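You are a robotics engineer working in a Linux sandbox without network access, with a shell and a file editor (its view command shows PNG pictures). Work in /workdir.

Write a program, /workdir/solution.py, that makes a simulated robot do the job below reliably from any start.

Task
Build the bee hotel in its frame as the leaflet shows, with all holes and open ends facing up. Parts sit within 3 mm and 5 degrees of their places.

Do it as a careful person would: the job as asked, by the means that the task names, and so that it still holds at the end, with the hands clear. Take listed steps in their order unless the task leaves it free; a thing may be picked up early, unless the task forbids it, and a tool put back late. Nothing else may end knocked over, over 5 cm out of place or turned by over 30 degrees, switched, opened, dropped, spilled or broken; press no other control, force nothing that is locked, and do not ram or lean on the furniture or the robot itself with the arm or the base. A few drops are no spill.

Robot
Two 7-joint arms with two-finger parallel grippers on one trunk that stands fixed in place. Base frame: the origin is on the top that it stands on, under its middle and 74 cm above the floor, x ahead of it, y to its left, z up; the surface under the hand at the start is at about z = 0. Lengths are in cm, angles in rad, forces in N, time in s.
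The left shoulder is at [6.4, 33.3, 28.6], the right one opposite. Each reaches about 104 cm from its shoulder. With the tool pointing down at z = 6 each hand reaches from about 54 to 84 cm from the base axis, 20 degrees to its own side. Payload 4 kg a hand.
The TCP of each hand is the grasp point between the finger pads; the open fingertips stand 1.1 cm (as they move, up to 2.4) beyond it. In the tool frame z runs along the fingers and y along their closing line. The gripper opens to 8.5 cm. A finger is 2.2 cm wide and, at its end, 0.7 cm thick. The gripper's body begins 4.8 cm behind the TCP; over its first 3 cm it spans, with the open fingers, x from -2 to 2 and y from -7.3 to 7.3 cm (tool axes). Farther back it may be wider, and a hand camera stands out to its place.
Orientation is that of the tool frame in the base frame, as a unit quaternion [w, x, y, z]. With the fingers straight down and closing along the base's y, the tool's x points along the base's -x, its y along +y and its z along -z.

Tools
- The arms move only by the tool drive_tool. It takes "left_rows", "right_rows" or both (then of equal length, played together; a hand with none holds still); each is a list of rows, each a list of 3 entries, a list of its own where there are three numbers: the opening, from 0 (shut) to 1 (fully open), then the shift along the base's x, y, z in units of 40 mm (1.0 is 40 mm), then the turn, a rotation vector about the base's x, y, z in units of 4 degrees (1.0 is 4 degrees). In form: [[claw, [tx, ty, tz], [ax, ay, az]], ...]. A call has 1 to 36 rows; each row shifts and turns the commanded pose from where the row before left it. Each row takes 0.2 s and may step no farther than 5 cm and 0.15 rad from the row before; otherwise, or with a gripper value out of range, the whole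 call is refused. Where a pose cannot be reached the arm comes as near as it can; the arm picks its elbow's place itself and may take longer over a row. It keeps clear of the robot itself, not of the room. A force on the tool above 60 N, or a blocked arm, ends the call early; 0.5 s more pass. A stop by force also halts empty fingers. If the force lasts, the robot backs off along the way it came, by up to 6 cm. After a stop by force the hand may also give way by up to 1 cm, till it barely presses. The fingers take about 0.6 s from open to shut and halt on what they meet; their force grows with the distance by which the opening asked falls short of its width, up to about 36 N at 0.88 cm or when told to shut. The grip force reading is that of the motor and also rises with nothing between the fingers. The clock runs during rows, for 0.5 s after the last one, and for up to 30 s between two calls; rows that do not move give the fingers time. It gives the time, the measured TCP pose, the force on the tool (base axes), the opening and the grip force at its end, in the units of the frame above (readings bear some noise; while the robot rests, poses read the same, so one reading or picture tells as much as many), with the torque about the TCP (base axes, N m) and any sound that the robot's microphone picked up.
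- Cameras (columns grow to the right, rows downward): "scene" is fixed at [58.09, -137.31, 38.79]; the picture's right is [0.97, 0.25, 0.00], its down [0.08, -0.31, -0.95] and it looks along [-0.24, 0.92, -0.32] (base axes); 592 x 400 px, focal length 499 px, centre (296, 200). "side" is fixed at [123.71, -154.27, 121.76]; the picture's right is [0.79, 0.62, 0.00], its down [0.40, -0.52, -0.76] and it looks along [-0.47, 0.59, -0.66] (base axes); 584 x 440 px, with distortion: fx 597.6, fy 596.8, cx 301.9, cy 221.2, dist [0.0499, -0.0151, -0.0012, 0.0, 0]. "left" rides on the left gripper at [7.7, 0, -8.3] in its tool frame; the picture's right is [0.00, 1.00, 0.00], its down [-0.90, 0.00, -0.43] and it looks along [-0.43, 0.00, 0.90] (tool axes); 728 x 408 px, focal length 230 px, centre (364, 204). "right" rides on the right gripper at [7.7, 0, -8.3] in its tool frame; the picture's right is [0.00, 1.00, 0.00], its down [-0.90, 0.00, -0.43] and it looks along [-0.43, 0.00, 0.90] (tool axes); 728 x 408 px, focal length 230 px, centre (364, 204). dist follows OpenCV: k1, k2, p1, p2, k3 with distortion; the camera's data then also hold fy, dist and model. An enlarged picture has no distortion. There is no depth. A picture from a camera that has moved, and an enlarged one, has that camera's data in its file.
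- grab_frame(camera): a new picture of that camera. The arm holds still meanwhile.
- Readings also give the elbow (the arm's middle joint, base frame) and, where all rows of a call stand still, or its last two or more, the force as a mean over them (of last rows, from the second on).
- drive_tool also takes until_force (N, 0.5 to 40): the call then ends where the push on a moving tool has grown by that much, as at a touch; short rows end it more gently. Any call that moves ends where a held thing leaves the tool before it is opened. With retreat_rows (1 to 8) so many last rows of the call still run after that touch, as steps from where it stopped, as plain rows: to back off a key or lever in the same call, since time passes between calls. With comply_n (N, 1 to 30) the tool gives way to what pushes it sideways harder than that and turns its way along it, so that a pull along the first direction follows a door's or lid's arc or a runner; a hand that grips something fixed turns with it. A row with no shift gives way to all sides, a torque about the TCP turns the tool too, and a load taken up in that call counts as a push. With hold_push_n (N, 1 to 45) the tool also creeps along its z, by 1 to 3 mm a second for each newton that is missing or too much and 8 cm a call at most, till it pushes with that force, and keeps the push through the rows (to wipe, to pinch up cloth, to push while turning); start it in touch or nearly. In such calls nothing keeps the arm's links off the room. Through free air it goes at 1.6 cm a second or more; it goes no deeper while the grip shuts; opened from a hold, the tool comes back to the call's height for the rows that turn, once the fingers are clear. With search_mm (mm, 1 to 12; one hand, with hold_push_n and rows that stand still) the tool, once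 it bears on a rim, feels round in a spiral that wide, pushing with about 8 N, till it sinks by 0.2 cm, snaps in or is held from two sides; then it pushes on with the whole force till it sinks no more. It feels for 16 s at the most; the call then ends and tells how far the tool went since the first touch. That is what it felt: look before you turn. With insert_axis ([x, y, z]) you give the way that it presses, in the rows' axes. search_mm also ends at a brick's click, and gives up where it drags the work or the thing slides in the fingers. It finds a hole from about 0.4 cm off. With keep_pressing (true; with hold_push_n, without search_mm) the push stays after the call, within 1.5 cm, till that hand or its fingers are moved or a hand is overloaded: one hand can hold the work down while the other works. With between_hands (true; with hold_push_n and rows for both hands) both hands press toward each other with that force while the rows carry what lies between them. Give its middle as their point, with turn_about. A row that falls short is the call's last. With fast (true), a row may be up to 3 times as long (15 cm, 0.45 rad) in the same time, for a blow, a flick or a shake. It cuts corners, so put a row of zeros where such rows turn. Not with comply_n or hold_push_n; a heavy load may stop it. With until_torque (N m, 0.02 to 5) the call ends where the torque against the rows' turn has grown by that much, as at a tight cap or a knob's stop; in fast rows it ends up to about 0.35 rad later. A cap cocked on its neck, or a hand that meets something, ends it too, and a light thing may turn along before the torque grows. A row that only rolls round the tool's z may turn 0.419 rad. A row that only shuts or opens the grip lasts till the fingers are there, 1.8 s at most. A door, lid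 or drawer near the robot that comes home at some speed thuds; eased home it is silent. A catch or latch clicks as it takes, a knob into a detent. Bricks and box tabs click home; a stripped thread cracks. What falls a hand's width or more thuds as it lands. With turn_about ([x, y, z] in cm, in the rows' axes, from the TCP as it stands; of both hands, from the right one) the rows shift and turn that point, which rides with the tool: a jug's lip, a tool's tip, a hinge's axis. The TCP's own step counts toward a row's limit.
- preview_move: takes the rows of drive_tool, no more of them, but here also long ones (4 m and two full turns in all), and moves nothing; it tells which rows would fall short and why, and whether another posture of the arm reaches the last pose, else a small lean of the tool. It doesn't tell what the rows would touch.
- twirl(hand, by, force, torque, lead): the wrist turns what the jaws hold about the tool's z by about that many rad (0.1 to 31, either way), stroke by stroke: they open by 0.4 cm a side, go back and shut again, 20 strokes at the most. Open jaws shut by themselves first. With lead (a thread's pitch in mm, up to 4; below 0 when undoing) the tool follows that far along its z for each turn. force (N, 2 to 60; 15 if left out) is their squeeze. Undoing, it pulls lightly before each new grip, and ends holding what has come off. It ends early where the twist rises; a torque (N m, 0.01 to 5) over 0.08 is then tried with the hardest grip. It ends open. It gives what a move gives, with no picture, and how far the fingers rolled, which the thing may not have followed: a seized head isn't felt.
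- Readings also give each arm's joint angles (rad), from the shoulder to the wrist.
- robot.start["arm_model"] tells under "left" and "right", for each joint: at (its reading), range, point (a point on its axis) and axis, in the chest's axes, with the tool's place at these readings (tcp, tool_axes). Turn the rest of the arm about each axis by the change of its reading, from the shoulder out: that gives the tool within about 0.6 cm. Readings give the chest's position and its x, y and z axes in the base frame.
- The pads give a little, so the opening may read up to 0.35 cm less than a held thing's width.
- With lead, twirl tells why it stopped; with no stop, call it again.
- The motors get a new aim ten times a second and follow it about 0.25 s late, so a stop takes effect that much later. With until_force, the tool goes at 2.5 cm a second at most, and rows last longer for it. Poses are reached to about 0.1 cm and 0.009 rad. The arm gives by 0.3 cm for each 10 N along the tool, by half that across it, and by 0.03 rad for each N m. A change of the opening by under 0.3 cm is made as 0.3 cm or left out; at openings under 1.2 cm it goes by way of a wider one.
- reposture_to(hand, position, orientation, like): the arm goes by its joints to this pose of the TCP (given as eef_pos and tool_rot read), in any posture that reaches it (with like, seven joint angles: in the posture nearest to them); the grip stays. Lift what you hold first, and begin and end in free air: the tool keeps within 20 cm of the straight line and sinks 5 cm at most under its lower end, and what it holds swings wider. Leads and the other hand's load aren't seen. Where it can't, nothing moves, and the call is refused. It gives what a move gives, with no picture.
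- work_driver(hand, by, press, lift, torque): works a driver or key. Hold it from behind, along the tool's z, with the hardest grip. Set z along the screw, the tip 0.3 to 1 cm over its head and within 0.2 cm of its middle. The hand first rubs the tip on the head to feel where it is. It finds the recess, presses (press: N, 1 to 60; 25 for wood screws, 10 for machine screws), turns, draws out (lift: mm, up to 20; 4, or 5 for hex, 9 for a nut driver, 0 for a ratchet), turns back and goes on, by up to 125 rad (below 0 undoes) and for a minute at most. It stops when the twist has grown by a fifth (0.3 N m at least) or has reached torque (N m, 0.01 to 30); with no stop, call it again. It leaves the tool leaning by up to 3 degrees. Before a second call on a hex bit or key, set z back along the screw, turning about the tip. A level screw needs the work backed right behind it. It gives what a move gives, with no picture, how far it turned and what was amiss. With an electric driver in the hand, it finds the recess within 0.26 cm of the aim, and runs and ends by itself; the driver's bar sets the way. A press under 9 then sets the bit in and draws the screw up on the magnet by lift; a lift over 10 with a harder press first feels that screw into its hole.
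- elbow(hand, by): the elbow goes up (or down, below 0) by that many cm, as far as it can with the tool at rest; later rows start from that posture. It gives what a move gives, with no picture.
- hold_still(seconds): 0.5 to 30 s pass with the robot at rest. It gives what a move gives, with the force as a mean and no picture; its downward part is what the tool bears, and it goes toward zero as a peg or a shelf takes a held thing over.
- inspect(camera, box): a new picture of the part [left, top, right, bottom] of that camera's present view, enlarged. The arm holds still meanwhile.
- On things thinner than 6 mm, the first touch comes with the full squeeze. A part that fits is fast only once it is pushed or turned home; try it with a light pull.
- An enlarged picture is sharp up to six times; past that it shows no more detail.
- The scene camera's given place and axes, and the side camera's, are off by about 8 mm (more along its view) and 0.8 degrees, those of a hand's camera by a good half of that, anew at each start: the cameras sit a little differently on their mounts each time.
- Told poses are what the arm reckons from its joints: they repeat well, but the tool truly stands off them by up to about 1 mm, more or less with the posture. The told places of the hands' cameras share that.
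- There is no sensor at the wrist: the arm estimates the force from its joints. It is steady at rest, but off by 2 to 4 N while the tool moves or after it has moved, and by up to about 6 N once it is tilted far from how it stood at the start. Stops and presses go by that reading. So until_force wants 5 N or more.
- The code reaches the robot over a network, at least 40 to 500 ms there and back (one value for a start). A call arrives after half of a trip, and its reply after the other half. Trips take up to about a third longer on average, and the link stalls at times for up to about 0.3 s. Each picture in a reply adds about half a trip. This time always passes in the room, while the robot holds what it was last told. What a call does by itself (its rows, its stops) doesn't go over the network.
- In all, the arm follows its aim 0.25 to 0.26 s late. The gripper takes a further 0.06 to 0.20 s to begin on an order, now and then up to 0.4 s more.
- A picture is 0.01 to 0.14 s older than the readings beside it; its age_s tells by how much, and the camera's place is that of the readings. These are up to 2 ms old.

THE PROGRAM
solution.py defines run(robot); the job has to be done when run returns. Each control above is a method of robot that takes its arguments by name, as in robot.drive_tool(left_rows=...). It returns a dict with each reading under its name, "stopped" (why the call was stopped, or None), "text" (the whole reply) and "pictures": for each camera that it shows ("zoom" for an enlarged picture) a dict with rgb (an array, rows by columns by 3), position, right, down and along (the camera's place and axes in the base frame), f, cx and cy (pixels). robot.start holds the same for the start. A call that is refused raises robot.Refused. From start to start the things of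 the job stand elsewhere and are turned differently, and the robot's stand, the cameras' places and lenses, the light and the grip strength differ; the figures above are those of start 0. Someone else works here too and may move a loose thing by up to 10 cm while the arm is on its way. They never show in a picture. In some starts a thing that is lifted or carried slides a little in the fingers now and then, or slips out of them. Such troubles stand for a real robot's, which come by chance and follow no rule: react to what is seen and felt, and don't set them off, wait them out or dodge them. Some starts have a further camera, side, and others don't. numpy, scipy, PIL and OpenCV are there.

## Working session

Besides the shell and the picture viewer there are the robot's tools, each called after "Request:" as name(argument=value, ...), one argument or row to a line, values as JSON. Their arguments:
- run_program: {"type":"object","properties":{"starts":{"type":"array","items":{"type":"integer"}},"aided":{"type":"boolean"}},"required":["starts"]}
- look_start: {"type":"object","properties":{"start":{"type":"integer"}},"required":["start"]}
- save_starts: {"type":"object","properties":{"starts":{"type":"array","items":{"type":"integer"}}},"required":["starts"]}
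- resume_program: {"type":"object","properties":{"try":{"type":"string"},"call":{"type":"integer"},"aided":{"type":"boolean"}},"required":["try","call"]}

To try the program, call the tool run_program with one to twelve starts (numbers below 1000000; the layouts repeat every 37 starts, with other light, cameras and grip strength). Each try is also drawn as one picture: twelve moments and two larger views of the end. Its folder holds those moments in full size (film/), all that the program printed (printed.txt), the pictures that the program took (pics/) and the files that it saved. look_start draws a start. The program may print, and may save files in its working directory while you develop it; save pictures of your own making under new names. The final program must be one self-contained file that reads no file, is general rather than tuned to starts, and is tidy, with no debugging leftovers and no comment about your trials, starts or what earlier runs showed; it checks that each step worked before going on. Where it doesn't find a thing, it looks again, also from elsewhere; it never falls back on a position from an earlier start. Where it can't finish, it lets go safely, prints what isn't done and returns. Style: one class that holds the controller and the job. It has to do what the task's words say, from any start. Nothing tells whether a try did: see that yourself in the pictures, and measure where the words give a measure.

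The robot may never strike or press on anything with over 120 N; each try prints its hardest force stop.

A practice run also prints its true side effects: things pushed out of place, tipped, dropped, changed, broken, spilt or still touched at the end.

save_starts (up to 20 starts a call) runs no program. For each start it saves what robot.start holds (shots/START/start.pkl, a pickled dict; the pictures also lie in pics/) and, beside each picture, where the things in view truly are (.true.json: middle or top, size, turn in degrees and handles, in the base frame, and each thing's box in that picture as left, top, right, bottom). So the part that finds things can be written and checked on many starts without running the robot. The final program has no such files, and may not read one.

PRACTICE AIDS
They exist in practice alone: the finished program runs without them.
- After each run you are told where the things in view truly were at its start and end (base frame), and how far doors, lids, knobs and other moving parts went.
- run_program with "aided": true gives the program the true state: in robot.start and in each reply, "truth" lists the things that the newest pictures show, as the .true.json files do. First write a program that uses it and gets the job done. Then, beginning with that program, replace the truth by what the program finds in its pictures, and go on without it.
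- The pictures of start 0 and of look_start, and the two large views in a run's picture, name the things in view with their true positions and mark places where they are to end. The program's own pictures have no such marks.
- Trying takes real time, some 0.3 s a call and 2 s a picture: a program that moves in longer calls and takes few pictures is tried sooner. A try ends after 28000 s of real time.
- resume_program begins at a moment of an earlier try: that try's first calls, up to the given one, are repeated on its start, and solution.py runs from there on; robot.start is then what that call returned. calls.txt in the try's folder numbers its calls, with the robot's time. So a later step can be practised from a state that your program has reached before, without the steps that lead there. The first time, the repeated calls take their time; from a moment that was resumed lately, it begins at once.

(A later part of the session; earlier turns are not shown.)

```bash
cd /workdir; cat src/a_geometry.py src/b_models.py
```

```text
"""Builds the bee hotel in its frame with the right arm and its hand camera.

Lengths are in cm, angles in degrees, and poses are 4 x 4 matrices in the base frame.
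Every thing is known by an edge model that is fitted to the hand camera's pictures.
"""
from contextlib import suppress
from functools import lru_cache
from itertools import islice, product
from operator import itemgetter
from types import SimpleNamespace

import cv2
import numpy as np
from scipy.ndimage import grey_closing
from scipy.sparse import coo_matrix
from scipy.sparse.csgraph import dijkstra
from scipy.spatial.transform import Rotation

UP = np.array([0.0, 0.0, 1.0])


# ---------------------------------------------------------------- poses

def unit(vectors):
    return vectors / np.maximum(np.linalg.norm(vectors, axis=-1, keepdims=True), 1e-9)


def dot(a, b):
    return np.sum(a * b, axis=-1)


def pose(shift=(0, 0, 0), turn=(0, 0, 0)):
    """Pose from a shift and a rotation vector."""
    matrix = np.eye(4)
    matrix[:3, :3] = Rotation.from_rotvec(np.radians(turn)).as_matrix()
    matrix[:3, 3] = shift
    return matrix


def level(x=0.0, y=0.0, z=0.0, yaw=0.0):
    return pose((x, y, z), (0, 0, yaw))


def inverse(matrix):
    return np.linalg.inv(matrix)


def apply(matrix, points):
    return np.asarray(points, float) @ matrix[:3, :3].T + matrix[:3, 3]


def difference(start, end):
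    """Shift and rotation vector, in base axes, that lead from one pose to another."""
    turn = Rotation.from_matrix(end[:3, :3] @ start[:3, :3].T).as_rotvec()
    return end[:3, 3] - start[:3, 3], np.degrees(turn)


def nudged(matrix, shift=(0, 0, 0), turn=(0, 0, 0)):
    """The pose shifted, and turned about its own origin, in base axes."""
    result = pose(turn=turn) @ matrix
    result[:3, 3] = matrix[:3, 3] + shift
    return result


def heading(vector):
    return np.degrees(np.arctan2(vector[1], vector[0]))


def direction(angle):
    return np.array([np.cos(np.radians(angle)), np.sin(np.radians(angle)), 0.0])


def tilt(matrix):
    return np.degrees(np.arccos(np.clip(matrix[2, 2], -1, 1)))


# ---------------------------------------------------------------- edge models
# An edge sample is a row of 13 numbers: point, tangent, the normals of the two faces
# that meet there, and the radius by which the edge is rounded about that point.
# A solid is a convex body given by its corners and its faces' planes.

def rectangle(x0, x1, y0, y1):
    return [(x0, y0), (x1, y0), (x1, y1), (x0, y1)]


def solid(outline, bottom, top):
    """Upright prism on a convex outline."""
    outline = np.array(outline, float)
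    sides = np.roll(outline, -1, axis=0) - outline
    if np.sum(outline[:, 0] * sides[:, 1] - outline[:, 1] * sides[:, 0]) < 0:
        return solid(outline[::-1], bottom, top)
    walls = unit(np.c_[sides[:, 1], -sides[:, 0], np.zeros(len(sides))])
    corners = np.vstack([np.c_[outline, np.full(len(outline), z)] for z in (bottom, top)])
    return SimpleNamespace(corners=corners, normals=np.vstack([walls, UP, -UP]),
                           offsets=np.r_[dot(walls[:, :2], outline), top, -bottom])


def disc(radius, bottom, top):
    return solid([radius * direction(a)[:2] for a in range(0, 360, 30)], bottom, top)


def straight_edge(start, end, first, second, rounding=0.0):
    length = np.linalg.norm(end - start)
    margin = min(0.25, 0.3 * length) / length
    steps = np.linspace(margin, 1 - margin, max(4 if length > 0.7 else 2, int(length / 0.35)))
    points = start + steps[:, None] * (end - start) - rounding * (first + second)
    rest = np.r_[unit(np.cross(first, second)), first, second, rounding]
    return np.c_[points, np.tile(rest, (len(points), 1))]


def solid_edges(body, rounding=0.0, foot=True):
    count = len(body.corners) // 2
    low, high, walls = body.corners[:count], body.corners[count:], body.normals[:count]
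    edges = []
    for i in range(count):
        edges.append(straight_edge(high[i - 1], high[i], walls[i - 1], UP, rounding))
        edges.append(straight_edge(low[i], high[i], walls[i - 1], walls[i], rounding))
        if foot:
            edges.append(straight_edge(low[i - 1], low[i], walls[i - 1], -UP, rounding))
    return np.vstack(edges)


def rim(x, y, z, radius, hole=False, face=UP):
    """Circular edge of a level face."""
    angles = np.linspace(0, 360, max(10, int(radius * 18)), endpoint=False)
    outward = np.array([direction(a) for a in angles])
    walls = -outward if hole else outward
    return np.c_[(x, y, z) + radius * outward, np.cross(walls, face), walls,
                 np.tile(np.r_[face, 0.0], (len(angles), 1))]


def flanks(radius, height):
    """The two outlines of an upright cylinder: edges without faces, rounded about its axis."""
    return np.array([[0, 0, z, 0, 0, sign, 0, 0, 0, 0, 0, 0, radius]
                     for z in np.arange(0.3, height - 0.2, 0.35) for sign in (1, -1)], float)


def inside(solids, points):
    return np.any([np.all(points @ s.normals.T < s.offsets, axis=1) for s in solids], axis=0)


def outer_edges(solids, **options):
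    """Edges of joined solids, without those along which two of them meet."""
    edges = np.vstack([solid_edges(s, **options) for s in solids])
    first, second = edges[:, 6:9], edges[:, 9:12]
    corner = edges[:, :3] + edges[:, 12:] * (first + second)
    across = 0.04 * (first - second)
    return edges[~(inside(solids, corner + across) | inside(solids, corner - across))]


def hidden(solids, points, eye):
    """Which points the solids hide from the eye."""
    result = np.zeros(len(points), bool)
    for body in solids:
        room = body.offsets - 0.05 - points @ body.normals.T
        rate = (eye - points) @ body.normals.T
        steps = room / np.where(rate == 0, 1e-12, rate)
        enter = np.where(rate < 0, steps, 0).max(axis=1)
        leave = np.where(rate >= 0, steps, 1).min(axis=1)
        result |= enter < leave
    return result


# ---------------------------------------------------------------- the kit
# A part's origin is the middle of its foot; z is up and the fingers close along y.
# The frame's origin is under the middle of its bottom wall's outer face; x points away
# from the gable.

FLOOR, WALL_TOP, LEDGE_TOP, RAIL_TOP, RING_TOP = 1.21, 7.2, 5.54, 4.16, 2.77
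PLATE_X, RING_X, APEX_X, ROOF_PITCH = -11.037, -19.168, -26.065, 35.0
PLATE_THICKNESS, CANE_HEIGHT = 1.0, 8.92
IN_RACK = {"seat": 0.6, "holder": 2.6}
THICK_HOLES = [(-1.856, -2.81), (1.856, 2.81), (-1.856, 6.323), (1.856, -6.323)]
THIN_HOLES = [(x, -y) for x, y in THICK_HOLES]
BORES = list(product((-1.404, 0, 1.404), repeat=2))
SLOTS = (-1.005, 1.005)


def roof_axes(side):
    """Axes at the gable's tip with x along one roof; y points inward for side -1."""
    return level(APEX_X, yaw=side * (90 - ROOF_PITCH))


def frame_shape():
    solids = [solid(rectangle(-0.88, 0, -9.624, 9.624), 0, WALL_TOP),
              solid(rectangle(-1.184, -0.88, -2.485, 2.485), FLOOR, WALL_TOP),
              solid([(-26.059, 0), (-24.732, 1.9), (-23.331, 0.954), (-23.331, -0.954),
                     (-24.732, -1.9)], FLOOR, 10.01)]
    for side in (-1, 1):
        walls = [(-16.856, -0.88, 8.89, 9.624, 0, WALL_TOP),
                 (-6.163, -0.88, 8.437, 8.89, FLOOR, WALL_TOP),
                 (-14.803, -7.275, 8.437, 8.89, FLOOR, WALL_TOP),
                 (-16.856, -15.906, 8.437, 8.89, FLOOR, WALL_TOP),
                 (-1.184, -0.88, 3.401, 8.437, FLOOR, WALL_TOP),
                 (-14.338, -7.725, 7.945, 8.437, FLOOR, LEDGE_TOP)]
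        solids += [solid(rectangle(x0, x1, side * y0, side * y1), z0, z1)
                   for x0, x1, y0, y1, z0, z1 in walls]
        rails = [(2.434, 15.003, 0, 0.591, 0), (15.003, 15.54, 0, 1.693, 0),
                 (6.723, 11.221, 1.702, 2.293, FLOOR)]
        for u0, u1, v0, v1, bottom in rails:
            outline = np.c_[rectangle(u0, u1, -side * v0, -side * v1), np.zeros(4)]
            solids.append(solid(apply(roof_axes(side), outline)[:, :2], bottom, RAIL_TOP))
    edges = np.vstack([outer_edges(solids, foot=False), rim(RING_X, 0, RING_TOP, 3.139),
                       rim(RING_X, 0, RING_TOP, 2.773, hole=True)])
    skin = [(x, y, WALL_TOP) for x in range(-16, 0) for y in (-9.25, 9.25)]
    return SimpleNamespace(name="frame", solids=solids, edges=edges, skin=skin, symmetry=360)


def part_shape(name, solids, edges, length, width, height, **traits):
    """Of the traits, tint is the colour, depth how far down the fingers grip, sink how far the part
    slides home by itself where the fingers can't follow it, symmetry the least turn that leaves it as it was,
    seat the height at which it stands ready, holder the height of the rack or stand round it, slack its play
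    along x and y in its place, and holes the spots where its top is open."""
    low, high = solids[0].corners.min(axis=0), solids[0].corners.max(axis=0)
    core = product(*(np.linspace(a + 0.6, b - 0.6, 1 + int((b - a) / 1.6)) if b - a > 2.5 else [(a + b) / 2]
                     for a, b in zip(low, high)))
    skin = [(x * length, 0, z * height) for x in (-0.3, -0.1, 0.1, 0.3) for z in (0.45, 0.6, 0.75)]
    traits = {"skin": skin, "top": height, "depth": 3.0, "sink": 0.0, "symmetry": 180, "seat": 0.0,
              "holder": 0.0, "slack": (0.1, 0.1), "grip_step": 180, "holes": [], **traits}
    return SimpleNamespace(name=name, solids=solids, edges=np.vstack(edges), core=np.array(list(core)),
                           middle=UP * traits["top"] / 2, length=length, width=width, height=height, **traits)


def box_part(name, length, width, height, marks=(), **traits):
    body = solid(rectangle(-length / 2, length / 2, -width / 2, width / 2), 0, height)
    return part_shape(name, [body], [solid_edges(body, 0.1), *marks], length, width, height, **traits)


def round_part(name, radius, height, marks, **traits):
    edges = [flanks(radius, height), rim(0, 0, 0, radius, face=-UP), *marks]
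    return part_shape(name, [disc(radius, 0, height)], edges, 2 * radius, 2 * radius, height,
                      symmetry=0, grip_step=15, holes=[(0, 0)], **traits)


def slot(x0, x1, y0, y1, z):
    """Rim of a rectangular opening in a top face."""
    corners = np.c_[rectangle(x0, x1, y0, y1), np.full(4, z)]
    return np.vstack([straight_edge(a, b, unit(np.cross(UP, b - a)), UP)
                      for a, b in zip(corners, np.roll(corners, -1, axis=0))])


def grooved_shelf(**traits):
    """Its grooves lie on its -y side."""
    solids = [solid(rectangle(x0, x1, y0, y1), 0, 6.0) for x0, x1, y0, y1 in (
        (-8.7, 8.7, -0.15, 0.5), (-8.7, -3.387, -0.5, -0.15), (-2.475, 2.475, -0.5, -0.15), (3.387, 8.7, -0.5, -0.15))]
    return part_shape("grooved shelf", solids, [outer_edges(solids, rounding=0.05)], 17.4, 1.0, 6.0,
                      symmetry=360, **traits)


def cane_plate(**traits):
    """Its length and width are those of its handle."""
    holes = [rim(x, y, PLATE_THICKNESS, radius, hole=True)
             for places, radius in ((THICK_HOLES, 1.262), (THIN_HOLES, 0.911)) for x, y in places]
    solids = [solid(rectangle(-3.695, 3.695, -8.32, 8.32), 0, PLATE_THICKNESS),
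              solid(rectangle(-2.945, 2.945, -0.57, 0.57), PLATE_THICKNESS, 3.37)]
    edges = [solid_edges(solids[0]), solid_edges(solids[1], 0.1, foot=False), *holes]
    skin = [(x, y, PLATE_THICKNESS) for x in (-3.4, 0, 3.4) for y in range(-7, 8, 2)]
    return part_shape("cane plate", solids, edges, 5.89, 1.14, 3.37, skin=skin, top=PLATE_THICKNESS, **traits)


def cane(name, radius, **traits):
    marks = [rim(0, 0, CANE_HEIGHT, radius - 0.07), rim(0, 0, CANE_HEIGHT, radius - 0.33, hole=True)]
    return round_part(name, radius, CANE_HEIGHT, marks, depth=2.6, **traits)


FRAME = frame_shape()
CLEATS = [solid(rectangle(*box), 0, 1.2) for box in (
    (0, 1.7, -5.6, 5.6), (-27.8, -26, -3, 3), (-14, -3, -11.4, -9.6), (-14, -3, 9.6, 11.4))]
FLOOR_AND_RING = [solid([(-0.5, -9.2), (-0.5, 9.2), (-19.0, 9.2), (-25.5, 0), (-19.0, -9.2)], 0, FLOOR),
                  solid([(RING_X, 0) + 3.139 * direction(a)[:2] for a in range(0, 360, 30)], 0, RING_TOP)]
LEAFLET_ZONE = [solid(rectangle(-60, -30.0 - height, -48, 3), 0, height) for height in (2, 4, 6, 8)]
GROOVED_SHELF = grooved_shelf(slack=(0.12, 0.06), tint=(-0.34, 0.1), **IN_RACK)
PLAIN_SHELF = box_part("plain shelf", 17.4, 1.0, 6.0, tint=(0.18, -0.37), depth=1.8, slack=(0.16, 0.06), **IN_RACK)
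DIVIDER = box_part("divider", 5.4, 0.8, 6.0, tint=(0.26, -1.08), slack=(0.12, 0.06), **IN_RACK)
DRILLED_BLOCK = box_part("drilled block", 4.81, 4.86, 7.4, [rim(x, y, 7.4, 0.38, hole=True) for x, y in BORES],
                         tint=(0.28, -0.47), depth=2.5, sink=1.2, grip_step=90, holes=BORES)
LACEWING_BLOCK = box_part("lacewing block", 4.85, 4.8, 7.4, [slot(x - 0.343, x + 0.343, -1.7, 1.7, 7.4) for x in SLOTS],
                          tint=(0.88, -0.22), depth=2.5, sink=1.2, grip_step=90,
                          holes=list(product(SLOTS, (-1, 0, 1))))
CANE_PLATE = cane_plate(tint=(0.22, -0.17), depth=2.0)
THICK_CANE = cane("thick cane", 1.19, tint=(0.25, -0.8), slack=(0.06, 0.06))
THIN_CANE = cane("thin cane", 0.84, tint=(-0.04, -0.78), slack=(0.06, 0.06), holder=2.55)
LOG = round_part("log", 2.687, 7.855, tint=(0.13, -0.28), depth=1.8, marks=[
    rim(0, 0, 7.8, 2.7), rim(0, 0, 7.855, 0.332, hole=True)])
ROOF = box_part("roof board", 12.5, 1.0, 8.8, tint=(-0.29, -0.25), slack=(0.1, 0.06), **IN_RACK)
KIT = (GROOVED_SHELF, PLAIN_SHELF, DIVIDER, DRILLED_BLOCK, LACEWING_BLOCK, CANE_PLATE, THICK_CANE, THIN_CANE, LOG, ROOF)


def leaflet():
    """The steps in order: part, place in the frame, height at which it enters, and offset from which it comes in."""
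    steps = [(GROOVED_SHELF, level(-6.719, 0, FLOOR, 90), WALL_TOP),
             (PLAIN_SHELF, level(-15.355, 0, FLOOR, 90), WALL_TOP)]
    steps += [(DIVIDER, level(-3.70, y, FLOOR), WALL_TOP) for y in (-2.943, 2.943)]
    steps += [(DRILLED_BLOCK, level(-3.70, y, FLOOR), WALL_TOP) for y in (-5.89, 5.89)]
    steps += [(LACEWING_BLOCK, level(-3.70, 0, FLOOR, 90), WALL_TOP),
              (CANE_PLATE, level(PLATE_X, 0, LEDGE_TOP), WALL_TOP)]
    steps += [(shape, level(PLATE_X + x, y, FLOOR, 90), LEDGE_TOP + PLATE_THICKNESS)
              for shape, holes in ((THICK_CANE, THICK_HOLES), (THIN_CANE, THIN_HOLES)) for x, y in holes]
    steps += [(LOG, level(RING_X, 0, FLOOR), RING_TOP)]
    steps = [(*step, np.eye(4)) for step in steps]
    steps += [(ROOF, roof_axes(side) @ level(8.662, -side * 1.147, FLOOR), RAIL_TOP, level(1.8, side * 1.6))
              for side in (-1, 1)]
    return [SimpleNamespace(shape=shape, place=place, entry=entry, approach=approach)
            for shape, place, entry, approach in steps]


# ---------------------------------------------------------------- the robot

SHOULDER = np.array([6.0, -33.0, 28.57])
MAST = np.array([-4.0, 0.0, 0.0])
WRIST_BEHIND_TCP = 30.95
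WRIST_REACH = (25.5, 71.8)
FULL_GAP = 8.5
TOOL_DOWN = pose(turn=(0, 180, 0))


def fingertip(gap):
    """How far the fingertips stand beyond the TCP."""
    return np.sqrt(5.715 ** 2 - (3.68 - (FULL_GAP - gap) / 2) ** 2) - 3.272


def gripper_solids(gap):
    """The fingers, their links and the palm, in tool axes."""
    tip, pad = fingertip(gap), gap / 2
    solids = [solid(rectangle(-2.0, 2.0, -7.3, 7.3), -12, -4.8)]
    for side in (-1, 1):
        solids.append(solid(rectangle(-1.25, 1.25, side * (pad - 0.08), side * (pad + 1.4)), tip - 4, tip + 0.1))
        solids.append(solid(rectangle(-2.2, 2.2, side * (pad - 0.08), side * (pad + 4.5)), tip - 6.5, tip - 3.0))
    return solids


@lru_cache(maxsize=256)
def gripper_points(gap):
    """Points on the outside of the gripper and its camera, in tool axes."""
    tip, pad = fingertip(gap), gap / 2
    sections = np.array([  # half thickness, inner and outer half width, place along the tool
        (1.1, pad, pad + 0.65, tip), (1.1, pad, pad + 1.3, tip - 0.5), (1.1, pad, pad + 1.3, tip - 2.0),
        (2.0, pad, pad + 1.3, tip - 3.8), (2.0, pad, pad + 3.2, tip - 4.4), (2.0, 0, max(6.2, pad + 3.1), tip - 7.0),
        (3.8, 0, 3.8, -8.0), (4.5, 0, 4.5, -14.0), (4.5, 0, 4.5, -20.0)])
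    points = [(x, y, z) for x in (6.2, 7.8, 9.5) for y in (-1.3, 0, 1.3) for z in (-7.3, -9.0, -11.0)]
    for first, second in zip(sections, sections[1:]):
        for x, inner, outer, z in np.linspace(first, second, 1 + int(abs(first[3] - second[3]) / 1.3), endpoint=False):
            outline = [(share * x, outer) for share in (-0.5, 0, 0.5)]
            outline += product((-x, x), np.linspace(inner, outer, 2 + int((outer - inner) / 1.4)))
            points += [(a, side * b, z) for a, b in outline for side in (-1, 1)]
    return np.array(points)


def clearance(tool, gap, things):
    """Least distance of the gripper from the bench and the things."""
    points = apply(tool, gripper_points(gap))
    least = points[:, 2].min()
    for other in things:
        if np.linalg.norm(other.pose[:2, 3] - tool[:2, 3]) < 32:
            local = apply(inverse(other.pose), points)
            least = min(least, *((local @ s.normals.T - s.offsets).max(axis=1).min() for s in other.shape.solids))
    return least


def grip_pose(shape, lean):
    """Tool pose in a part's axes; the tool leans about the closing line, toward its camera's side if above 0."""
    corner = 1.1 * abs(np.sin(np.radians(lean)))
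    tips = pose((0, 0, shape.height - shape.depth + corner), (0, -lean, 0)) @ TOOL_DOWN
    return pose((0.5 * shape.depth * np.tan(np.radians(lean)), 0, 0)) @ tips @ pose((0, 0, -fingertip(shape.width)))


def gap_for(shape, grip):
    """A part's size along the closing line of a tool pose given in its axes."""
    return np.linalg.norm(unit(grip[:2, 1]) * (shape.length, shape.width))


def way_out(tool, height):
    """The steepest shift that keeps between the fingers whatever is there, and rises by that height."""
    steepest = UP - tool[2, 1] * tool[:3, 1]
    return steepest * height / steepest[2]


def downward(x, y, z, yaw):
    """Tool pose with the fingers straight down and the camera looking along the yaw."""
    return level(x, y, z, yaw) @ TOOL_DOWN


def to_polar(tool):
    """Tool pose as radius, bearing and height about the arm's column, own yaw and lean."""
    offset = tool[:3, 3] - SHOULDER
    bearing = heading(offset)
    turned = level(yaw=-bearing) @ tool @ TOOL_DOWN
    lean = unit(np.cross(UP, turned[:3, 2])) * tilt(turned)
    yaw = heading((pose(turn=-lean) @ turned)[:3, 0]) % 360
    return np.array([np.hypot(*offset[:2]), bearing, tool[2, 3], yaw, *lean[:2]])


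def from_polar(polar):
    radius, bearing, height, yaw, *lean = polar
    return level(*SHOULDER[:2], 0, bearing) @ pose((radius, 0, height), (*lean, 0)) @ downward(0, 0, 0, yaw)


def wrist_of(tool):
    return tool[:3, 3] - WRIST_BEHIND_TCP * tool[:3, 2]


def strain(tool, shifts=0.0):
    """By how much the shifted tool pose is beyond the arm's ease: in reach, in roll, in a backward lean,
    near the robot's mast, and with a low wrist out at the side, where things beside the work area may stand."""
    tcp, wrist = (point + shifts - SHOULDER for point in (tool[:3, 3], wrist_of(tool)))
    bearing, wrist_bearing = (np.degrees(np.arctan2(point[..., 1], point[..., 0])) for point in (tcp, wrist))
    tcp_off, wrist_off = (np.linalg.norm((point + SHOULDER - MAST)[..., :2], axis=-1) for point in (tcp, wrist))
    own_yaw = (to_polar(tool)[[1, 3]].sum() - bearing) % 360
    reach, backward = np.linalg.norm(wrist, axis=-1), -dot(unit(wrist * (1, 1, 0)), tool[:3, 2])
    excesses = [WRIST_REACH[0] - reach, reach - WRIST_REACH[1], np.abs(own_yaw - 180) - 155, 50 * (backward - 0.74),
                15 - tcp_off, 10 - wrist_off, np.minimum(np.abs(wrist_bearing) - 60, 2 - wrist[..., 2])]
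    return np.maximum(excesses, 0).sum(axis=0)


def wrist_in_reach(tool):
    return WRIST_REACH[0] <= np.linalg.norm(wrist_of(tool) - SHOULDER) <= WRIST_REACH[1]


def leaned_into_reach(tool):
    """The pose, leaning inward or outward just enough for the arm to reach it."""
    bearing, far = heading(tool[:3, 3] - SHOULDER), to_polar(tool)[0] > 45
    axis = direction(bearing + (-90 if far else 90))
    for angle in np.arange(0, 45, 0.5):
        leaned = nudged(tool, turn=angle * axis)
        if wrist_in_reach(leaned):
            return leaned
    return tool


def away_from_column(tool):
    """Poses that lead from one close to the arm's column round to its front, and out to where the hand can turn."""
    radius, bearing, height, yaw, *lean = to_polar(tool)
    front = np.clip(bearing, -55, 65)
    way = [[radius, front, height, yaw, *lean], [22.0, front, height, yaw, 0, 0]]
    return [leaned_into_reach(from_polar(polar)) for polar in way if radius < 22]
```

```bash
cd /workdir; cat src/c_vision.py; 
```

```text
# ---------------------------------------------------------------- vision
# A view is a picture with its camera's pose; a thing is a shape with its pose.

def thing(shape, where, cover=-1.0, pivot=np.eye(4)):
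    """cover is the height up to which a rack or stand may hide it; a fit moves it in its pivot's axes."""
    return SimpleNamespace(shape=shape, pose=where, cover=cover, pivot=pivot)


def obstacle(solids, where):
    return thing(SimpleNamespace(solids=solids), where)


COLUMN = obstacle([disc(5.0, 0, 35), disc(7.5, 11, 35)], level(*SHOULDER[:2]))


def without(things, item):
    return [other for other in things if other is not item]


def corners_of(item):
    return apply(item.pose, np.vstack([body.corners for body in item.shape.solids]))


def middle_of(part):
    return apply(part.pose, part.shape.middle)


def project(view, points):
    """Pixel indices and depths of points."""
    local = (points - view.pose[:3, 3]) @ view.pose[:3, :3]
    depth = np.maximum(local[..., 2], 1e-3)
    return view.focal * local[..., :2] / depth[..., None] + view.centre, depth


def sample(image, pixels):
    pixels = pixels.astype(np.float32)
    return cv2.remap(image, pixels[..., 0], pixels[..., 1], cv2.INTER_LINEAR, borderMode=cv2.BORDER_REPLICATE)


def in_sight(view, points, things):
    """Which points lie in the picture and are hidden neither by the things nor by the robot."""
    pixels, depth = project(view, points)
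    size = np.array(view.image.shape[1::-1])
    seen = (depth > 3) & np.all((pixels > 4) & (pixels < size - 5), axis=1)
    eye = view.pose[:3, 3]
    for other in [view.gripper, COLUMN, *things]:
        if not seen.any():
            break
        outline = project(view, corners_of(other))[0]
        near = seen & np.all((pixels > outline.min(axis=0)) & (pixels < outline.max(axis=0)), axis=1)
        if near.any():
            back = inverse(other.pose)
            seen[near] = ~hidden(other.shape.solids, apply(back, points[near]), apply(back, eye))
    return seen


def usable_part(view):
    """For each pixel, how well it serves to look down on things: steeply, and past the gripper."""
    rows, columns = np.indices(view.image.shape[:2])[:, 2::4, 2::4]
    rays = unit(np.dstack([columns - view.centre[0], rows - view.centre[1], np.full(rows.shape, view.focal)]))
    points = apply(view.pose, 25 * rays.reshape(-1, 3))
    free = cv2.erode(in_sight(view, points, []).reshape(rows.shape).astype(np.float32), np.ones((5, 5)))
    steepness = np.clip((-rays @ view.pose[2, :3] - 0.5) / 0.35, 0, 1).astype(np.float32)
    return cv2.resize(free * steepness, view.image.shape[1::-1])


def visible_edges(view, item, things):
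    """Points and tangents of the item's edges that the view should show."""
    edges, turn = item.shape.edges, item.pose[:3, :3].T
    points = apply(item.pose, edges[:, :3])
    tangent, first, second = edges[:, 3:6] @ turn, edges[:, 6:9] @ turn, edges[:, 9:12] @ turn
    rounding = edges[:, 12:]
    to_eye = view.pose[:3, 3] - points
    to_eye -= dot(to_eye, tangent)[:, None] * tangent
    sees_first, sees_second = dot(to_eye, first) > 0, dot(to_eye, second) > 0
    faceless = ~edges[:, 6:9].any(axis=1)
    sine = np.minimum(rounding / np.linalg.norm(to_eye, axis=1, keepdims=True), 1)
    aside = np.cross(tangent, unit(to_eye)) * np.where(sees_second & ~sees_first, -1, 1)[:, None]
    outline = sine * unit(to_eye) + np.sqrt(1 - sine ** 2) * aside
    points = points + rounding * np.where((sees_first & sees_second)[:, None], unit(first + second), outline)
    keep = (sees_first | sees_second | faceless) & (points[:, 2] > item.cover)
    keep[keep] = in_sight(view, points[keep], [item, *without(things, item)])
    return points[keep], tangent[keep]


def match_edges(view, points, tangents, reach):
    """Looks across each edge, as far as the reach, for a step in colour.

    Gives for each point the plane through the eye in which the step lies, the point's
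    distance from that plane, and the step's strength (zero where there is none).
    """
    pixels, depth = project(view, points)
    along = unit(project(view, points + 0.01 * tangents)[0] - pixels)
    across = along[:, ::-1] * (1, -1)
    span = np.maximum(reach * view.focal / depth, 1.5)[:, None]
    limit = np.ceil(min(span.max(), 25)) + 1
    steps = np.arange(-limit, limit + 0.1, 0.5)
    line = pixels[:, None] + steps[None, :, None] * across[:, None]
    profile = sum(sample(view.image, line + k * along[:, None]) for k in (-1.2, 0, 1.2)) / 3
    slope = np.linalg.norm(profile[:, 2:] - profile[:, :-2], axis=2)
    left, middle, right, steps = slope[:, :-2], slope[:, 1:-1], slope[:, 2:], steps[2:-2]
    peaks = (middle >= left) & (middle > right) & (np.abs(steps) <= span)
    merit = np.sqrt(middle) * peaks * np.exp(-(steps / span) ** 2)
    best = np.arange(len(points)), merit.argmax(axis=1)
    curve = np.minimum(left[best] - 2 * middle[best] + right[best], -1e-6)
    offset = steps[best[1]] + np.clip(0.25 * (left[best] - right[best]) / curve, -0.25, 0.25)
    ray = np.c_[(pixels + offset[:, None] * across - view.centre) / view.focal, np.ones(len(points))]
    planes = unit(np.cross(ray, np.c_[along, np.zeros(len(points))])) @ view.pose[:3, :3].T
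    return planes, dot(planes, points - view.pose[:3, 3]), middle[best] * (merit[best] > 0)


def motion_rows(planes, points, about):
    """Change of the points' distances from the planes per shift and turn in a pose's own axes."""
    axes = about[:3, :3]
    return np.c_[planes @ axes, np.radians(np.cross(points - about[:3, 3], planes)) @ axes]


def fit(views, loose, things, reaches, mount_spread=None):
    """Moves things till their edges lie on those in the views.

    loose lists (thing, spread): the spread is the uncertainty of its present pose, three
    shifts and three turns in its pivot's axes. With mount_spread the cameras' poses are fitted
    too, by a part that all of them share and a small one of each view's own; the shared part
    is returned.
    """
    spreads = [spread for _, spread in loose]
    if mount_spread is not None:
        spreads += [mount_spread] + [[0.03] * 3 + [0.04] * 3] * len(views)
    prior = 1 / np.maximum(np.concatenate(spreads), 1e-5) ** 2
    total, shared = np.zeros(len(prior)), 6 * len(loose)
    for reach in reaches:
        rows, misses, trust = [], [], []
        for v, view in enumerate(views):
            for i, (item, _) in enumerate(loose):
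                points, tangents = visible_edges(view, item, things)
                if len(points) < 3:
                    continue
                planes, miss, strength = match_edges(view, points, tangents, reach)
                row = np.zeros((len(points), len(prior)))
                row[:, 6 * i:6 * i + 6] = motion_rows(planes, points, item.pose @ item.pivot)
                if mount_spread is not None:
                    own = shared + 6 * (v + 1)
                    row[:, shared:shared + 6] = row[:, own:own + 6] = -motion_rows(planes, points, view.pose)
                noise = np.hypot(0.06, 0.8 * project(view, points)[1] / view.focal)
                rows.append(row)
                misses.append(miss)
                trust.append(np.clip((strength - 4) / 16, 0, 1) / noise ** 2)
        if not rows:
            break
        rows, misses, trust = np.vstack(rows), np.concatenate(misses), np.concatenate(trust)
        step = np.zeros(len(prior))
        for _ in range(6):
            weighted = rows.T * (trust / (1 + ((misses + rows @ step) / (0.35 * reach)) ** 2))
            step = -np.linalg.solve(weighted @ rows + np.diag(prior), weighted @ misses + prior * total)
        total += step
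        steps = step.reshape(-1, 6)
        for (item, _), move in zip(loose, steps):
            item.pose = item.pose @ item.pivot @ pose(move[:3], move[3:]) @ inverse(item.pivot)
        for view, move in zip(views, steps[len(loose) + 1:]):
            move = move + steps[len(loose)]
            view.pose = view.pose @ pose(move[:3], move[3:])
    return None if mount_spread is None else pose(total[shared:shared + 3], total[shared + 3:shared + 6])


def support(views, item, things):
    """Share of the item's visible edges that the views confirm, and how many are visible."""
    hits = [np.zeros(0)]
    for view in views:
        points, tangents = visible_edges(view, item, things)
        if len(points):
            _, miss, strength = match_edges(view, points, tangents, 0.15)
            allowed = 0.04 + 0.6 * project(view, points)[1] / view.focal
            hits.append(np.clip((strength - 3) / 6, 0, 1) * (np.abs(miss) < allowed))
    hits = np.concatenate(hits)
    return hits.sum() / max(len(hits), 1), len(hits)


def edge_field(image):
    """Each pixel's edge direction as a doubled-angle vector whose length saturates with contrast."""
    dx, dy = (cv2.Sobel(image, cv2.CV_32F, *order, scale=0.125) for order in ((1, 0), (0, 1)))
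    xx, yy, xy = (cv2.transform(a * b, np.ones((1, 3))) for a, b in ((dx, dx), (dy, dy), (dx, dy)))
    return np.dstack([xx - yy, 2 * xy]) / (xx + yy + 50.0)[..., None]


def doubled(along):
    """What the edge field holds on an edge that runs in that direction."""
    x, y = along[..., 0], along[..., 1]
    return np.stack([y * y - x * x, -2 * x * y], axis=-1)


def scan(views, item, things, about, ranges):
    """Moves the item to the best of a grid of poses; ranges are shifts and turns in the axes of about."""
    moves = np.stack(np.meshgrid(*ranges), axis=-1).reshape(-1, 6)
    turns = Rotation.from_rotvec(np.radians(moves[:, 3:])).as_matrix()
    scores = -1e-6 * np.linalg.norm(moves, axis=1)
    for view in views:
        points, tangents = visible_edges(view, item, things)
        if len(points) < 10:
            continue
        sparse = slice(None, None, len(points) // 300 + 1)
        points, tangents = points[sparse], tangents[sparse]
        along = unit(project(view, points + 0.01 * tangents)[0] - project(view, points)[0])
        moved = apply(about, apply(inverse(about), points) @ turns.transpose(0, 2, 1) + moves[:, None, :3])
        field = cv2.GaussianBlur(edge_field(view.image), (0, 0), 1.2)
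        scores += dot(sample(field, project(view, moved)[0]), doubled(along)).mean(axis=1)
    best = moves[scores.argmax()]
    item.pose = about @ pose(best[:3], best[3:]) @ inverse(about) @ item.pose


def span(limit, step):
    count = round(limit / step)
    return np.arange(-count, count + 1) * step


def off_tint(colours, shape):
    """How far colours are from a shape's, in logarithms of red and blue over green; bright light makes it paler."""
    tints, own = np.log((colours[..., ::2] + 1) / (colours[..., 1:2] + 1)), np.array(shape.tint)
    strength = np.clip(dot(tints, own) / dot(own, own), np.interp(colours.max(axis=-1), (180, 230), (1, 0.5)), 1)
    return np.linalg.norm(tints - strength[..., None] * own, axis=-1)


def off_colour(views, item, things):
    """How far what the views show at the item is from its colour."""
    points = apply(item.pose, item.shape.skin)
    others = without(things, item)
    colours = [sample(view.image, project(view, points)[0][None])[0][in_sight(view, points, others)] for view in views]
    return off_tint(np.median(np.vstack(colours), axis=0), item.shape) if sum(map(len, colours)) else 9.0


def showing(views, item, things):
    """The views that show the item's colour where it should be; in the others something unknown may hide it."""
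    return [view for view in views if off_colour([view], item, things) < 0.35]


def best_views(views, point, count):
    """The views that show a point nearest and most steeply."""
    merits = [sample(view.usable, project(view, point)[0][None, None])[0, 0] * in_sight(view, point[None], [])[0]
              / np.linalg.norm(view.pose[:3, 3] - point) for view in views]
    return [views[i] for i in np.argsort(merits)[::-1][:count] if merits[i] > 0.002]


def plan_of_edges(views, height, corner, size, cell):
    """Mean edge field of the views, laid on the level plane at that height."""
    total, weights = np.zeros((size[1], size[0], 2), np.float32), np.full(size[::-1], 0.3, np.float32)
    grid = np.array([[cell, 0, corner[0]], [0, cell, corner[1]], [0, 0, height], [0, 0, 1]])
    for view in views:
        lens = np.array([[view.focal, 0, view.centre[0]], [0, view.focal, view.centre[1]], [0, 0, 1]])
        warp = lens @ inverse(view.pose)[:3] @ grid
        flags = cv2.INTER_LINEAR | cv2.WARP_INVERSE_MAP
        weight = cv2.warpPerspective(view.usable, warp, size, flags=flags)
        if weight.any():
            flat = cv2.warpPerspective(view.image, warp, size, flags=flags, borderMode=cv2.BORDER_REPLICATE)
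            total += edge_field(flat) * weight[..., None]
            weights += weight
    return total / weights[..., None]


def best_matches(plan, corner, cell, points, tangents, yaws):
    """Yields the places (x, y, yaw) at which level edges fit a plan of edges, best first."""
    half = int(np.linalg.norm(points[:, :2], axis=1).max() / cell) + 2
    size = [cv2.getOptimalDFTSize(n + half) for n in plan.shape[:2]]
    padded = np.zeros((*size, 2), np.float32)
    padded[:plan.shape[0], :plan.shape[1]] = plan
    spectrum = cv2.dft(padded)
    best, best_yaw = np.zeros(size, np.float32), np.zeros(size, np.float32)
    for yaw in yaws:
        cells = np.round(apply(level(yaw=yaw), points)[:, :2] / cell).astype(int)
        template = np.zeros_like(padded)
        np.add.at(template, (cells[:, 1], cells[:, 0]), doubled(apply(level(yaw=yaw), tangents)) / len(points))
        score = cv2.idft(cv2.mulSpectrums(spectrum, cv2.dft(template), 0, conjB=True), flags=cv2.DFT_SCALE)[..., 0]
        best_yaw[score > best] = yaw
        best = np.maximum(best, score)
    while True:
        _, score, _, (column, row) = cv2.minMaxLoc(best)
        if score < 0.2:
            return
        yield corner[0] + column * cell, corner[1] + row * cell, float(best_yaw[row, column])
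        cv2.circle(best, (column, row), int(0.7 / cell), 0, -1)


def level_edges(shape, height):
    """Points and tangents of the shape's level edges at that height."""
    edges = shape.edges
    corners = edges[:, :3] + edges[:, 12:] * unit(edges[:, 6:9] + edges[:, 9:12])
    keep = (np.abs(corners[:, 2] - height) < 0.1) & (np.abs(edges[:, 5]) < 0.1)
    return corners[keep], edges[keep, 3:6]
```

```bash
cd /workdir; cat src/d_carry.py src/z_dev.py
```

```text
# ---------------------------------------------------------------- maps of the bench
# Maps cover the work area: heights in cells of half a cm, all others in cells of one cm.

WORK_AREA = np.array([(-4.0, -96.0), (70.0, 14.0)])
MAP_X, MAP_Y = np.meshgrid(*(np.arange(low, high) for low, high in WORK_AREA.T))


def around(spot, reach):
    return spot[:2] - reach, spot[:2] + reach


def widened(values, cells):
    """The greatest value within so many cells of each cell."""
    return cv2.dilate(values, cv2.getStructuringElement(cv2.MORPH_ELLIPSE, (1 + 2 * cells,) * 2))


def holder_of(parts):
    """A box round parts that stands for the rack or stand that holds them."""
    points = np.vstack([corners_of(part)[:, :2] for part in parts]).astype(np.float32)
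    middle, size, yaw = cv2.minAreaRect(points)
    outline = cv2.boxPoints((middle, (size[0] + 4.4, size[1] + 4.4), yaw))
    return obstacle([solid(outline, 0, parts[0].shape.holder)], np.eye(4))


def height_map(things, margin):
    """The height of the things, each widened by the margin."""
    heights = np.zeros(2 * np.array(MAP_X.shape), np.float32)
    bodies = [apply(other.pose, body.corners) for other in things for body in other.shape.solids]
    for corners in sorted(bodies, key=lambda c: c[:, 2].max()):
        cells = np.round(2 * (corners[:, :2] - WORK_AREA[0])).astype(np.int32)
        cv2.fillConvexPoly(heights, cv2.convexHull(cells), corners[:, 2].max())
    return widened(heights, round(2 * margin))


def height_at(heights, points):
    return sample(heights, 2 * (points[..., :2] - WORK_AREA[0]))


def hazard_map(things):
    """Zero well inside the area that the things span, which is surely on the bench; it grows toward its rim and beyond."""
    points = np.vstack([corners_of(item)[:, :2] for item in things]) - WORK_AREA[0]
    outside = cv2.fillConvexPoly(np.ones(MAP_X.shape, np.uint8), cv2.convexHull(np.round(points).astype(np.int32)), 0)
    return (widened(cv2.distanceTransform(outside, cv2.DIST_L2, 3), 10) / 5) ** 2


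def lift_map(heights, load):
    """How far a load of points must be lifted, when shifted to each cell, to clear the heights."""
    load = load[np.argsort(load[:, 2])]
    cells, lowest = np.unique(np.round(2 * load[:, :2]).astype(int), axis=0, return_index=True)
    border, (rows, columns) = np.abs(cells).max(), heights.shape
    padded, lift = np.pad(heights, border), np.full(MAP_X.shape, -np.inf)
    for (x, y), z in zip(cells + border, load[lowest, 2]):
        np.maximum(lift, padded[y:y + rows:2, x:x + columns:2] - z, out=lift)
    return lift


def strain_map(tool, lift):
    """The arm's strain when the tool is shifted to each cell and lifted; the column's near side counts too."""
    shifts = np.dstack([MAP_X, MAP_Y, lift])
    radius = np.linalg.norm((shifts + tool[:3, 3] - SHOULDER)[..., :2], axis=2)
    return strain(tool, shifts) + 0.3 * np.maximum(22 - radius, 0)


def load_points(shape, grip):
    """Points on a held part and on the gripper, in the part's axes."""
    body = [shape.edges[:, :3] * (scale, scale, 1) for scale in (0.4, 0.7, 1.0)]
    return np.vstack([*body, apply(grip, gripper_points(gap_for(shape, grip)))])


def cheapest_cells(lifts, tolls, climb_tolls, start, end):
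    """The cells (layer, row, column) of the cheapest way through a stack of maps."""
    numbers = np.arange(lifts.size).reshape(lifts.shape)
    strides = np.array(numbers.strides) // numbers.itemsize
    lifts, tolls, climb_tolls = map(np.ravel, np.broadcast_arrays(lifts, tolls, climb_tolls))
    links = []
    for step in ((1, 0, 0), (0, 1, 0), (0, 0, 1), (0, 1, 1), (0, 1, -1)):
        here = numbers[:len(numbers) - step[0], 1:-1, 1:-1].ravel()
        there = here + strides @ step
        links.append((np.linalg.norm(step) * (tolls[here] + tolls[there]) / 2
                      + climb_tolls[here] * np.abs(lifts[here] - lifts[there]), here, there))
    costs, here, there = np.hstack(links)
    graph = coo_matrix((costs, (here.astype(int), there.astype(int))), shape=(lifts.size,) * 2)
    onward = dijkstra(graph, directed=False, indices=numbers[end], return_predecessors=True)[1]
    way = [numbers[start]]
    while onward[way[-1]] >= 0:
        way.append(onward[way[-1]])
    return np.unravel_index(way, numbers.shape)


def low_way(shape, grip, start, goal, heights, hazard):
    """Upright poses of a held part, resting on the heights, that lead from above the start to above the goal.

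    The way keeps low, away from the bench's edge and within the arm's reach.
    """
    load, yaw = load_points(shape, grip), heading(start[:, 0])
    turn = (to_polar(goal @ grip) - to_polar(start @ grip))[[1, 3]].sum()
    turn += (heading(goal[:, 0]) - yaw - turn + 180) % 360 - 180
    yaws = np.linspace(yaw, yaw + turn, int(abs(turn) / 7) + 2)
    lifts = np.array([lift_map(heights, apply(level(yaw=angle), load)) for angle in yaws])
    strains = np.array([strain_map(level(yaw=angle) @ grip, lift) for angle, lift in zip(yaws, lifts)])
    cells = [np.round(where[:2, 3] - WORK_AREA[0]).astype(int)[::-1] for where in (start, goal)]
    cells = np.clip(cells, 1, np.array(MAP_X.shape) - 2)
    tolls = 1 + 0.5 * lifts + 0.5 * hazard + 8 * strains
    way = cheapest_cells(lifts, tolls, 1.5 + 3 * hazard, (0, *cells[0]), (-1, *cells[1]))
    way = [level(MAP_X[r, c], MAP_Y[r, c], lifts[n, r, c], yaws[n]) for n, r, c in zip(*way)]
    way[0][:2, 3], way[-1][:2, 3] = start[:2, 3], goal[:2, 3]
    return way


def along_slot(shape, grip, start, goal, rack, heights):
    """Upright poses of a held board, resting on the heights, that lead along its slot till it is out of the rack."""
    box, load = rack.shape.solids[0], load_points(shape, grip)
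    end = np.argmax(box.normals @ start[:3, 0] * dot(start[:3, 0], (goal - start)[:3, 3]))
    length = box.offsets[end] - dot(box.normals[end], start[:3, 3]) + shape.length / 2
    way = [level(*(start[:3, 3] + d * box.normals[end])[:2], 0, heading(start[:, 0])) for d in np.arange(length + 2.5)]
    lifts = [np.max(height_at(heights, apply(where, load)[None]) - load[:, 2]) for where in way]
    return [nudged(where, UP * max(lift, shape.seat)) for where, lift in zip(way, lifts)]


# ---------------------------------------------------------------- fallen parts

def likeness(view, shape, known):
    """How near each pixel's colour is to the shape's; zero on the known parts of that shape."""
    near = np.exp(-(off_tint(view.image, shape) / 0.25) ** 2).astype(np.float32)
    for part in known:
        pixels, depth = project(view, corners_of(part))
        if part.shape is shape and depth.min() > 3:
            cv2.fillConvexPoly(near, cv2.convexHull(np.round(pixels).astype(np.int32)), 0.0)
    return near


def agreement(shape, turns, middles, view, colours, field):
    """For many poses of a shape about its middle, how well a view's colours and edge field agree with it."""
    def pixels_of(points):
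        return project(view, (points - shape.middle) @ turns.transpose(0, 2, 1) + middles[:, None])[0]

    colour = sample(colours, pixels_of(shape.core)).mean(axis=1)
    edges = shape.edges[::len(shape.edges) // 140 * 2 + 1]
    tangents, first, second, rounding = edges[:, 3:6], edges[:, 6:9], edges[:, 9:12], edges[:, 12:]
    to_eye = (view.pose[:3, 3] - middles)[:, None] @ turns + shape.middle - edges[:, :3]
    faceless = ~first.any(axis=1)
    seen = faceless | (dot(to_eye, first) > 0) | (dot(to_eye, second) > 0)
    points = edges[:, :3] + rounding * unit(first + second + faceless[:, None] * np.cross(tangents, to_eye))
    pixels = pixels_of(points)
    along = unit(pixels_of(points + 0.01 * tangents) - pixels)
    return colour + np.sum(seen * dot(sample(field, pixels), doubled(along)), axis=1) / (seen.sum(axis=1) + 1)


def scattered(shape, area, heights, random, count=24000):
    """Turns and middles of parts strewn over the area, half of them askew, on the bench or on the heights."""
    quarters = Rotation.from_euler("xyz", 90 * random.integers(0, 4, (count, 3)), degrees=True)
    askew = Rotation.from_rotvec(random.normal(0, 0.5, (count, 3)) * random.integers(0, 2, (count, 1)))
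    turns = Rotation.from_rotvec(UP * random.uniform(0, 2 * np.pi, (count, 1))) * askew * quarters
    places = random.uniform(*area, (count, 2))
    rests = height_at(heights, places[None])[0] * np.clip(random.uniform(-0.5, 1.5, count), 0, 1)
    return turns, np.c_[places, rests + half_height(shape, turns.as_matrix())]


def tumbled(part, heights, random, count=8000):
    """Turns and middles of parts that fell from the part's pose, onto the bench or the heights, and tipped a little."""
    size = random.uniform(0.1, 1, (count, 1))
    tips = Rotation.from_rotvec(size * random.normal(0, (0.8, 0.8, 0.4), (count, 3)))
    turns = tips * Rotation.from_matrix(part.pose[:3, :3])
    places = middle_of(part)[:2] + size * random.normal(0, 5, (count, 2))
    rests = height_at(heights, places[None])[0] + half_height(part.shape, turns.as_matrix())
    return turns, np.c_[places, np.where(random.integers(0, 2, count), rests, random.uniform(0, 11, count))]


def half_height(shape, turns):
    """How far the turned shape reaches down from its middle."""
    return -(turns[..., 2, :] @ (shape.solids[0].corners - shape.middle).T).min(axis=-1)


def likely_poses(views, shape, swarm, heights, known, random):
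    """Poses at which the views may show a part; a swarm of turns and middles closes in on them."""
    images = [(likeness(view, shape, known), edge_field(view.image)) for view in views]

    def scores(turns, middles):
        matrices = turns.as_matrix()
        middles[:, 2] = np.maximum(middles[:, 2], half_height(shape, matrices))
        core = (shape.core - shape.middle) @ matrices.transpose(0, 2, 1) + middles[:, None]
        buried = np.mean(core[..., 2] < height_at(heights, core) - 0.3, axis=1)
        return np.mean([agreement(shape, matrices, middles, *layer) for layer in layers], axis=0) - 0.7 * buried

    turns, middles = swarm
    for stride, blur, kept in ((1.3, 3.2, 600), (1.0, 2.8, 300), (0.7, 2.3, 120), (0.4, 1.7, 40), (0.2, 1.2, 12)):
        layers = [(view, *(cv2.GaussianBlur(image, (0, 0), blur) for image in pair)) for view, pair in zip(views, images)]
        batches = [scores(turns[i:i + 2000], middles[i:i + 2000]) for i in range(0, len(middles), 2000)]
        best = np.argsort(-np.concatenate(batches))[:kept]
        for _ in range(8):
            parents = np.tile(best, 1200 // kept)
            steps = random.normal(0, stride, (len(parents), 6)) * random.uniform(0, 1, (len(parents), 1))
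            steps[:kept] = 0
            turns = Rotation.from_rotvec(0.25 * steps[:, 3:]) * turns[parents]
            middles = middles[parents] + steps[:, :3]
            best = scores(turns, middles).reshape(-1, kept).argmax(axis=0) * kept + np.arange(kept)
        turns, middles = turns[best], middles[best]
    return [pose(middle, np.degrees(turn)) @ pose(-shape.middle) for turn, middle in zip(turns.as_rotvec(), middles)]


def twins(shape, where):
    """The poses in which a part fills about the same room as at this one."""
    turns = [(0, 0, 0), (180, 0, 0), (0, 180, 0), (0, 0, 180)]
    turns += [(0, 90, 0), (0, -90, 0)] * (shape is DIVIDER) + [(0, 0, 90)] * (shape.grip_step == 90)
    return [where @ pose(shape.middle, turn) @ pose(-shape.middle) for turn in turns]


def openness(views, part, things):
    """Near 1 where the views show a part's holes at its top or none at its foot, near -1 where it is the other way round."""
    votes, core = [0.0], apply(part.pose, part.shape.core)
    for view, (height, sign) in product(views, ((part.shape.top, 1), (0, -1)) * bool(part.shape.holes)):
        holes = apply(part.pose, [(x, y, height) for x, y in part.shape.holes])
        facing = sign * dot(unit(view.pose[:3, 3] - holes[0]), part.pose[:3, 2])
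        if facing > 0.2 and in_sight(view, holes, things).all():
            hole, body = (np.median(sample(view.image, project(view, spots)[0][None]).sum(axis=2)) for spots in (holes, core))
            votes.append(sign * facing * np.clip(3 - 6 * hole / (body + 1), -1, 1))
    return np.clip(3 * sum(votes), -1, 1)


def bite(shape, grip):
    """The area, in square cm, over which a pad bears on the part; on a round one, along a narrow band."""
    x, z = np.meshgrid(span(1.0, 0.1), fingertip(gap_for(shape, grip)) - np.arange(0.1, 3.0, 0.1))
    pad = apply(grip, np.c_[x.ravel(), np.zeros(x.size), z.ravel()])
    half = np.array([shape.length, shape.width]) / 2 if shape.symmetry else 0.15
    return 0.01 * np.sum(np.all(np.abs(pad[:, :2]) < half, axis=1) & (np.abs(2 * pad[:, 2] - shape.height) < shape.height))


def grips_from_all_sides(part):
    """Yields (cost, grip) for tool poses, in a part's axes, that come at it from above however it lies.

    Those cost least in which the part can then be stood upright.
    """
    shape = part.shape
    for turn, lean in product(range(0, 360, min(shape.grip_step, 90)), range(-140, 141, 10)):
        axes = level(yaw=turn) @ pose(turn=(0, -lean, 0)) @ TOOL_DOWN
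        slant, gap = tilt(part.pose @ axes @ TOOL_DOWN), gap_for(shape, axes)
        if slant > 52 or gap > 7.0:
            continue
        for share, depth in product((0.25, 0.5, 0.75), np.arange(-2.1, 1.6, 0.15)):
            grip = level(z=share * shape.height) @ axes @ level(z=depth - fingertip(gap))
            area, stands = bite(shape, grip), abs(lean) < 58 and apply(grip, gripper_points(gap))[:, 2].min() > 0.3
            if area > 0.2 and apply(inverse(grip), shape.solids[0].corners)[:, 2].min() > -4.3:
                askew = abs((part.pose @ axes)[2, 1])
                yield 1 / min(area, 1.5) + 0.03 * (slant + abs(lean)) + 5 * askew + 6 * (not stands), grip


def free_spot(shape, grip, heights, tolls):
    """The best pose in which to set a held part down on the bench: upright, or else lying handy for standing it up."""
    across = level(yaw=90 - heading(grip[:, 1]))
    best = (np.inf, None)
    for tip, yaw in product((0, 90, -90), range(0, 360, 15)):
        rest = level(yaw=yaw) @ pose(turn=(0, tip, 0)) @ across @ pose(-shape.middle)
        rest = nudged(rest, UP * half_height(shape, rest[:3, :3]))
        tools = [rest @ grip]
        if tip:
            tools.append(level(z=3.0, yaw=heading(rest[:, 2])) @ pose(turn=(0, 45, 0)) @ TOOL_DOWN)
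        slant = tilt(tools[0] @ TOOL_DOWN)
        if slant < 62:
            load = np.vstack([apply(rest, load_points(shape, inverse(rest) @ tool)) for tool in tools])
            lift = np.maximum(lift_map(heights, load), 0)
            costs = tolls + 15 * (lift + bool(tip)) + 8 * sum(strain_map(tool, lift) for tool in tools)
            cell = np.unravel_index(costs.argmin(), costs.shape)
            if costs[cell] < best[0]:
                best = costs[cell], nudged(rest, (MAP_X[cell], MAP_Y[cell], lift[cell]))
    return best[1]


import pickle, time
np.set_printoptions(precision=3, suppress=True, linewidth=200)
class Dev(BeeHotel):
    def __init__(self, robot):
        self.log = []; self.trace = []; self.notes = open('notes.txt', 'w'); self.tag = 'survey'
        super().__init__(robot)
    def view_of(self, picture, camera):
        v = super().view_of(picture, camera)
        if not hasattr(self, 'steps'): return v
        ok, jpg = cv2.imencode('.png', picture['rgb'])
        self.log.append(dict(tag=self.tag, pic={k: w for k, w in picture.items() if k != 'rgb'}, png=jpg, gap=self.reply['right_finger_gap'], mount=self.mounts[camera].copy(), camera=camera, tool=self.measured(), cit=self.camera_in_tool,
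                             frame=None if self.frame is None else self.frame.pose.copy(), loose=[(t.shape.name, t.pose.copy()) for t in self.loose], built=[(t.shape.name, t.pose.copy()) for t in self.built], held=self.held and (self.held.shape.name, self.in_hand.copy())))
        return v
    def drive(self, path, **options):
        try: ok = super().drive(path, **options)
        except InterruptedError:
            self.note('  lost in path of', len(path), 'foot', self.missed[-1].pose[:3, 3]); raise
        r = self.reply
        s, t = difference(path[-1], self.measured())
        self.trace.append((self.tag, len(path), options, r['t'], r['right_eef_pos'], s, t, r['right_force'], r['right_finger_gap'], r['right_joint angles'], r['stopped']))
        if r['stopped'] and not options: self.note('STOP', r['stopped'])
        return ok
    def save(self):
        pickle.dump(self.log, open('log.pkl', 'wb')); pickle.dump(self.trace, open('trace.pkl', 'wb')); self.notes.close()
    def note(self, *a):
        if a[0] == '== step': a = (a[0], getattr(self, 'count', a[1] - 1) + 1, *a[2:]); self.tag = 'step%d' % a[1]
        if a[0] == '  gripped': self.gripped = self.in_hand; return
        print(*[('(%.2f,%d)' % x if isinstance(x, tuple) and len(x) == 2 else '%.2f' % x if isinstance(x, float) else x.round(2) if isinstance(x, np.ndarray) else x) for x in a], '#%d' % (len(self.log) - 1), file=self.notes)
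def run(robot):
    h = Dev(robot)
    try: h.build()
    finally: h.save()
```

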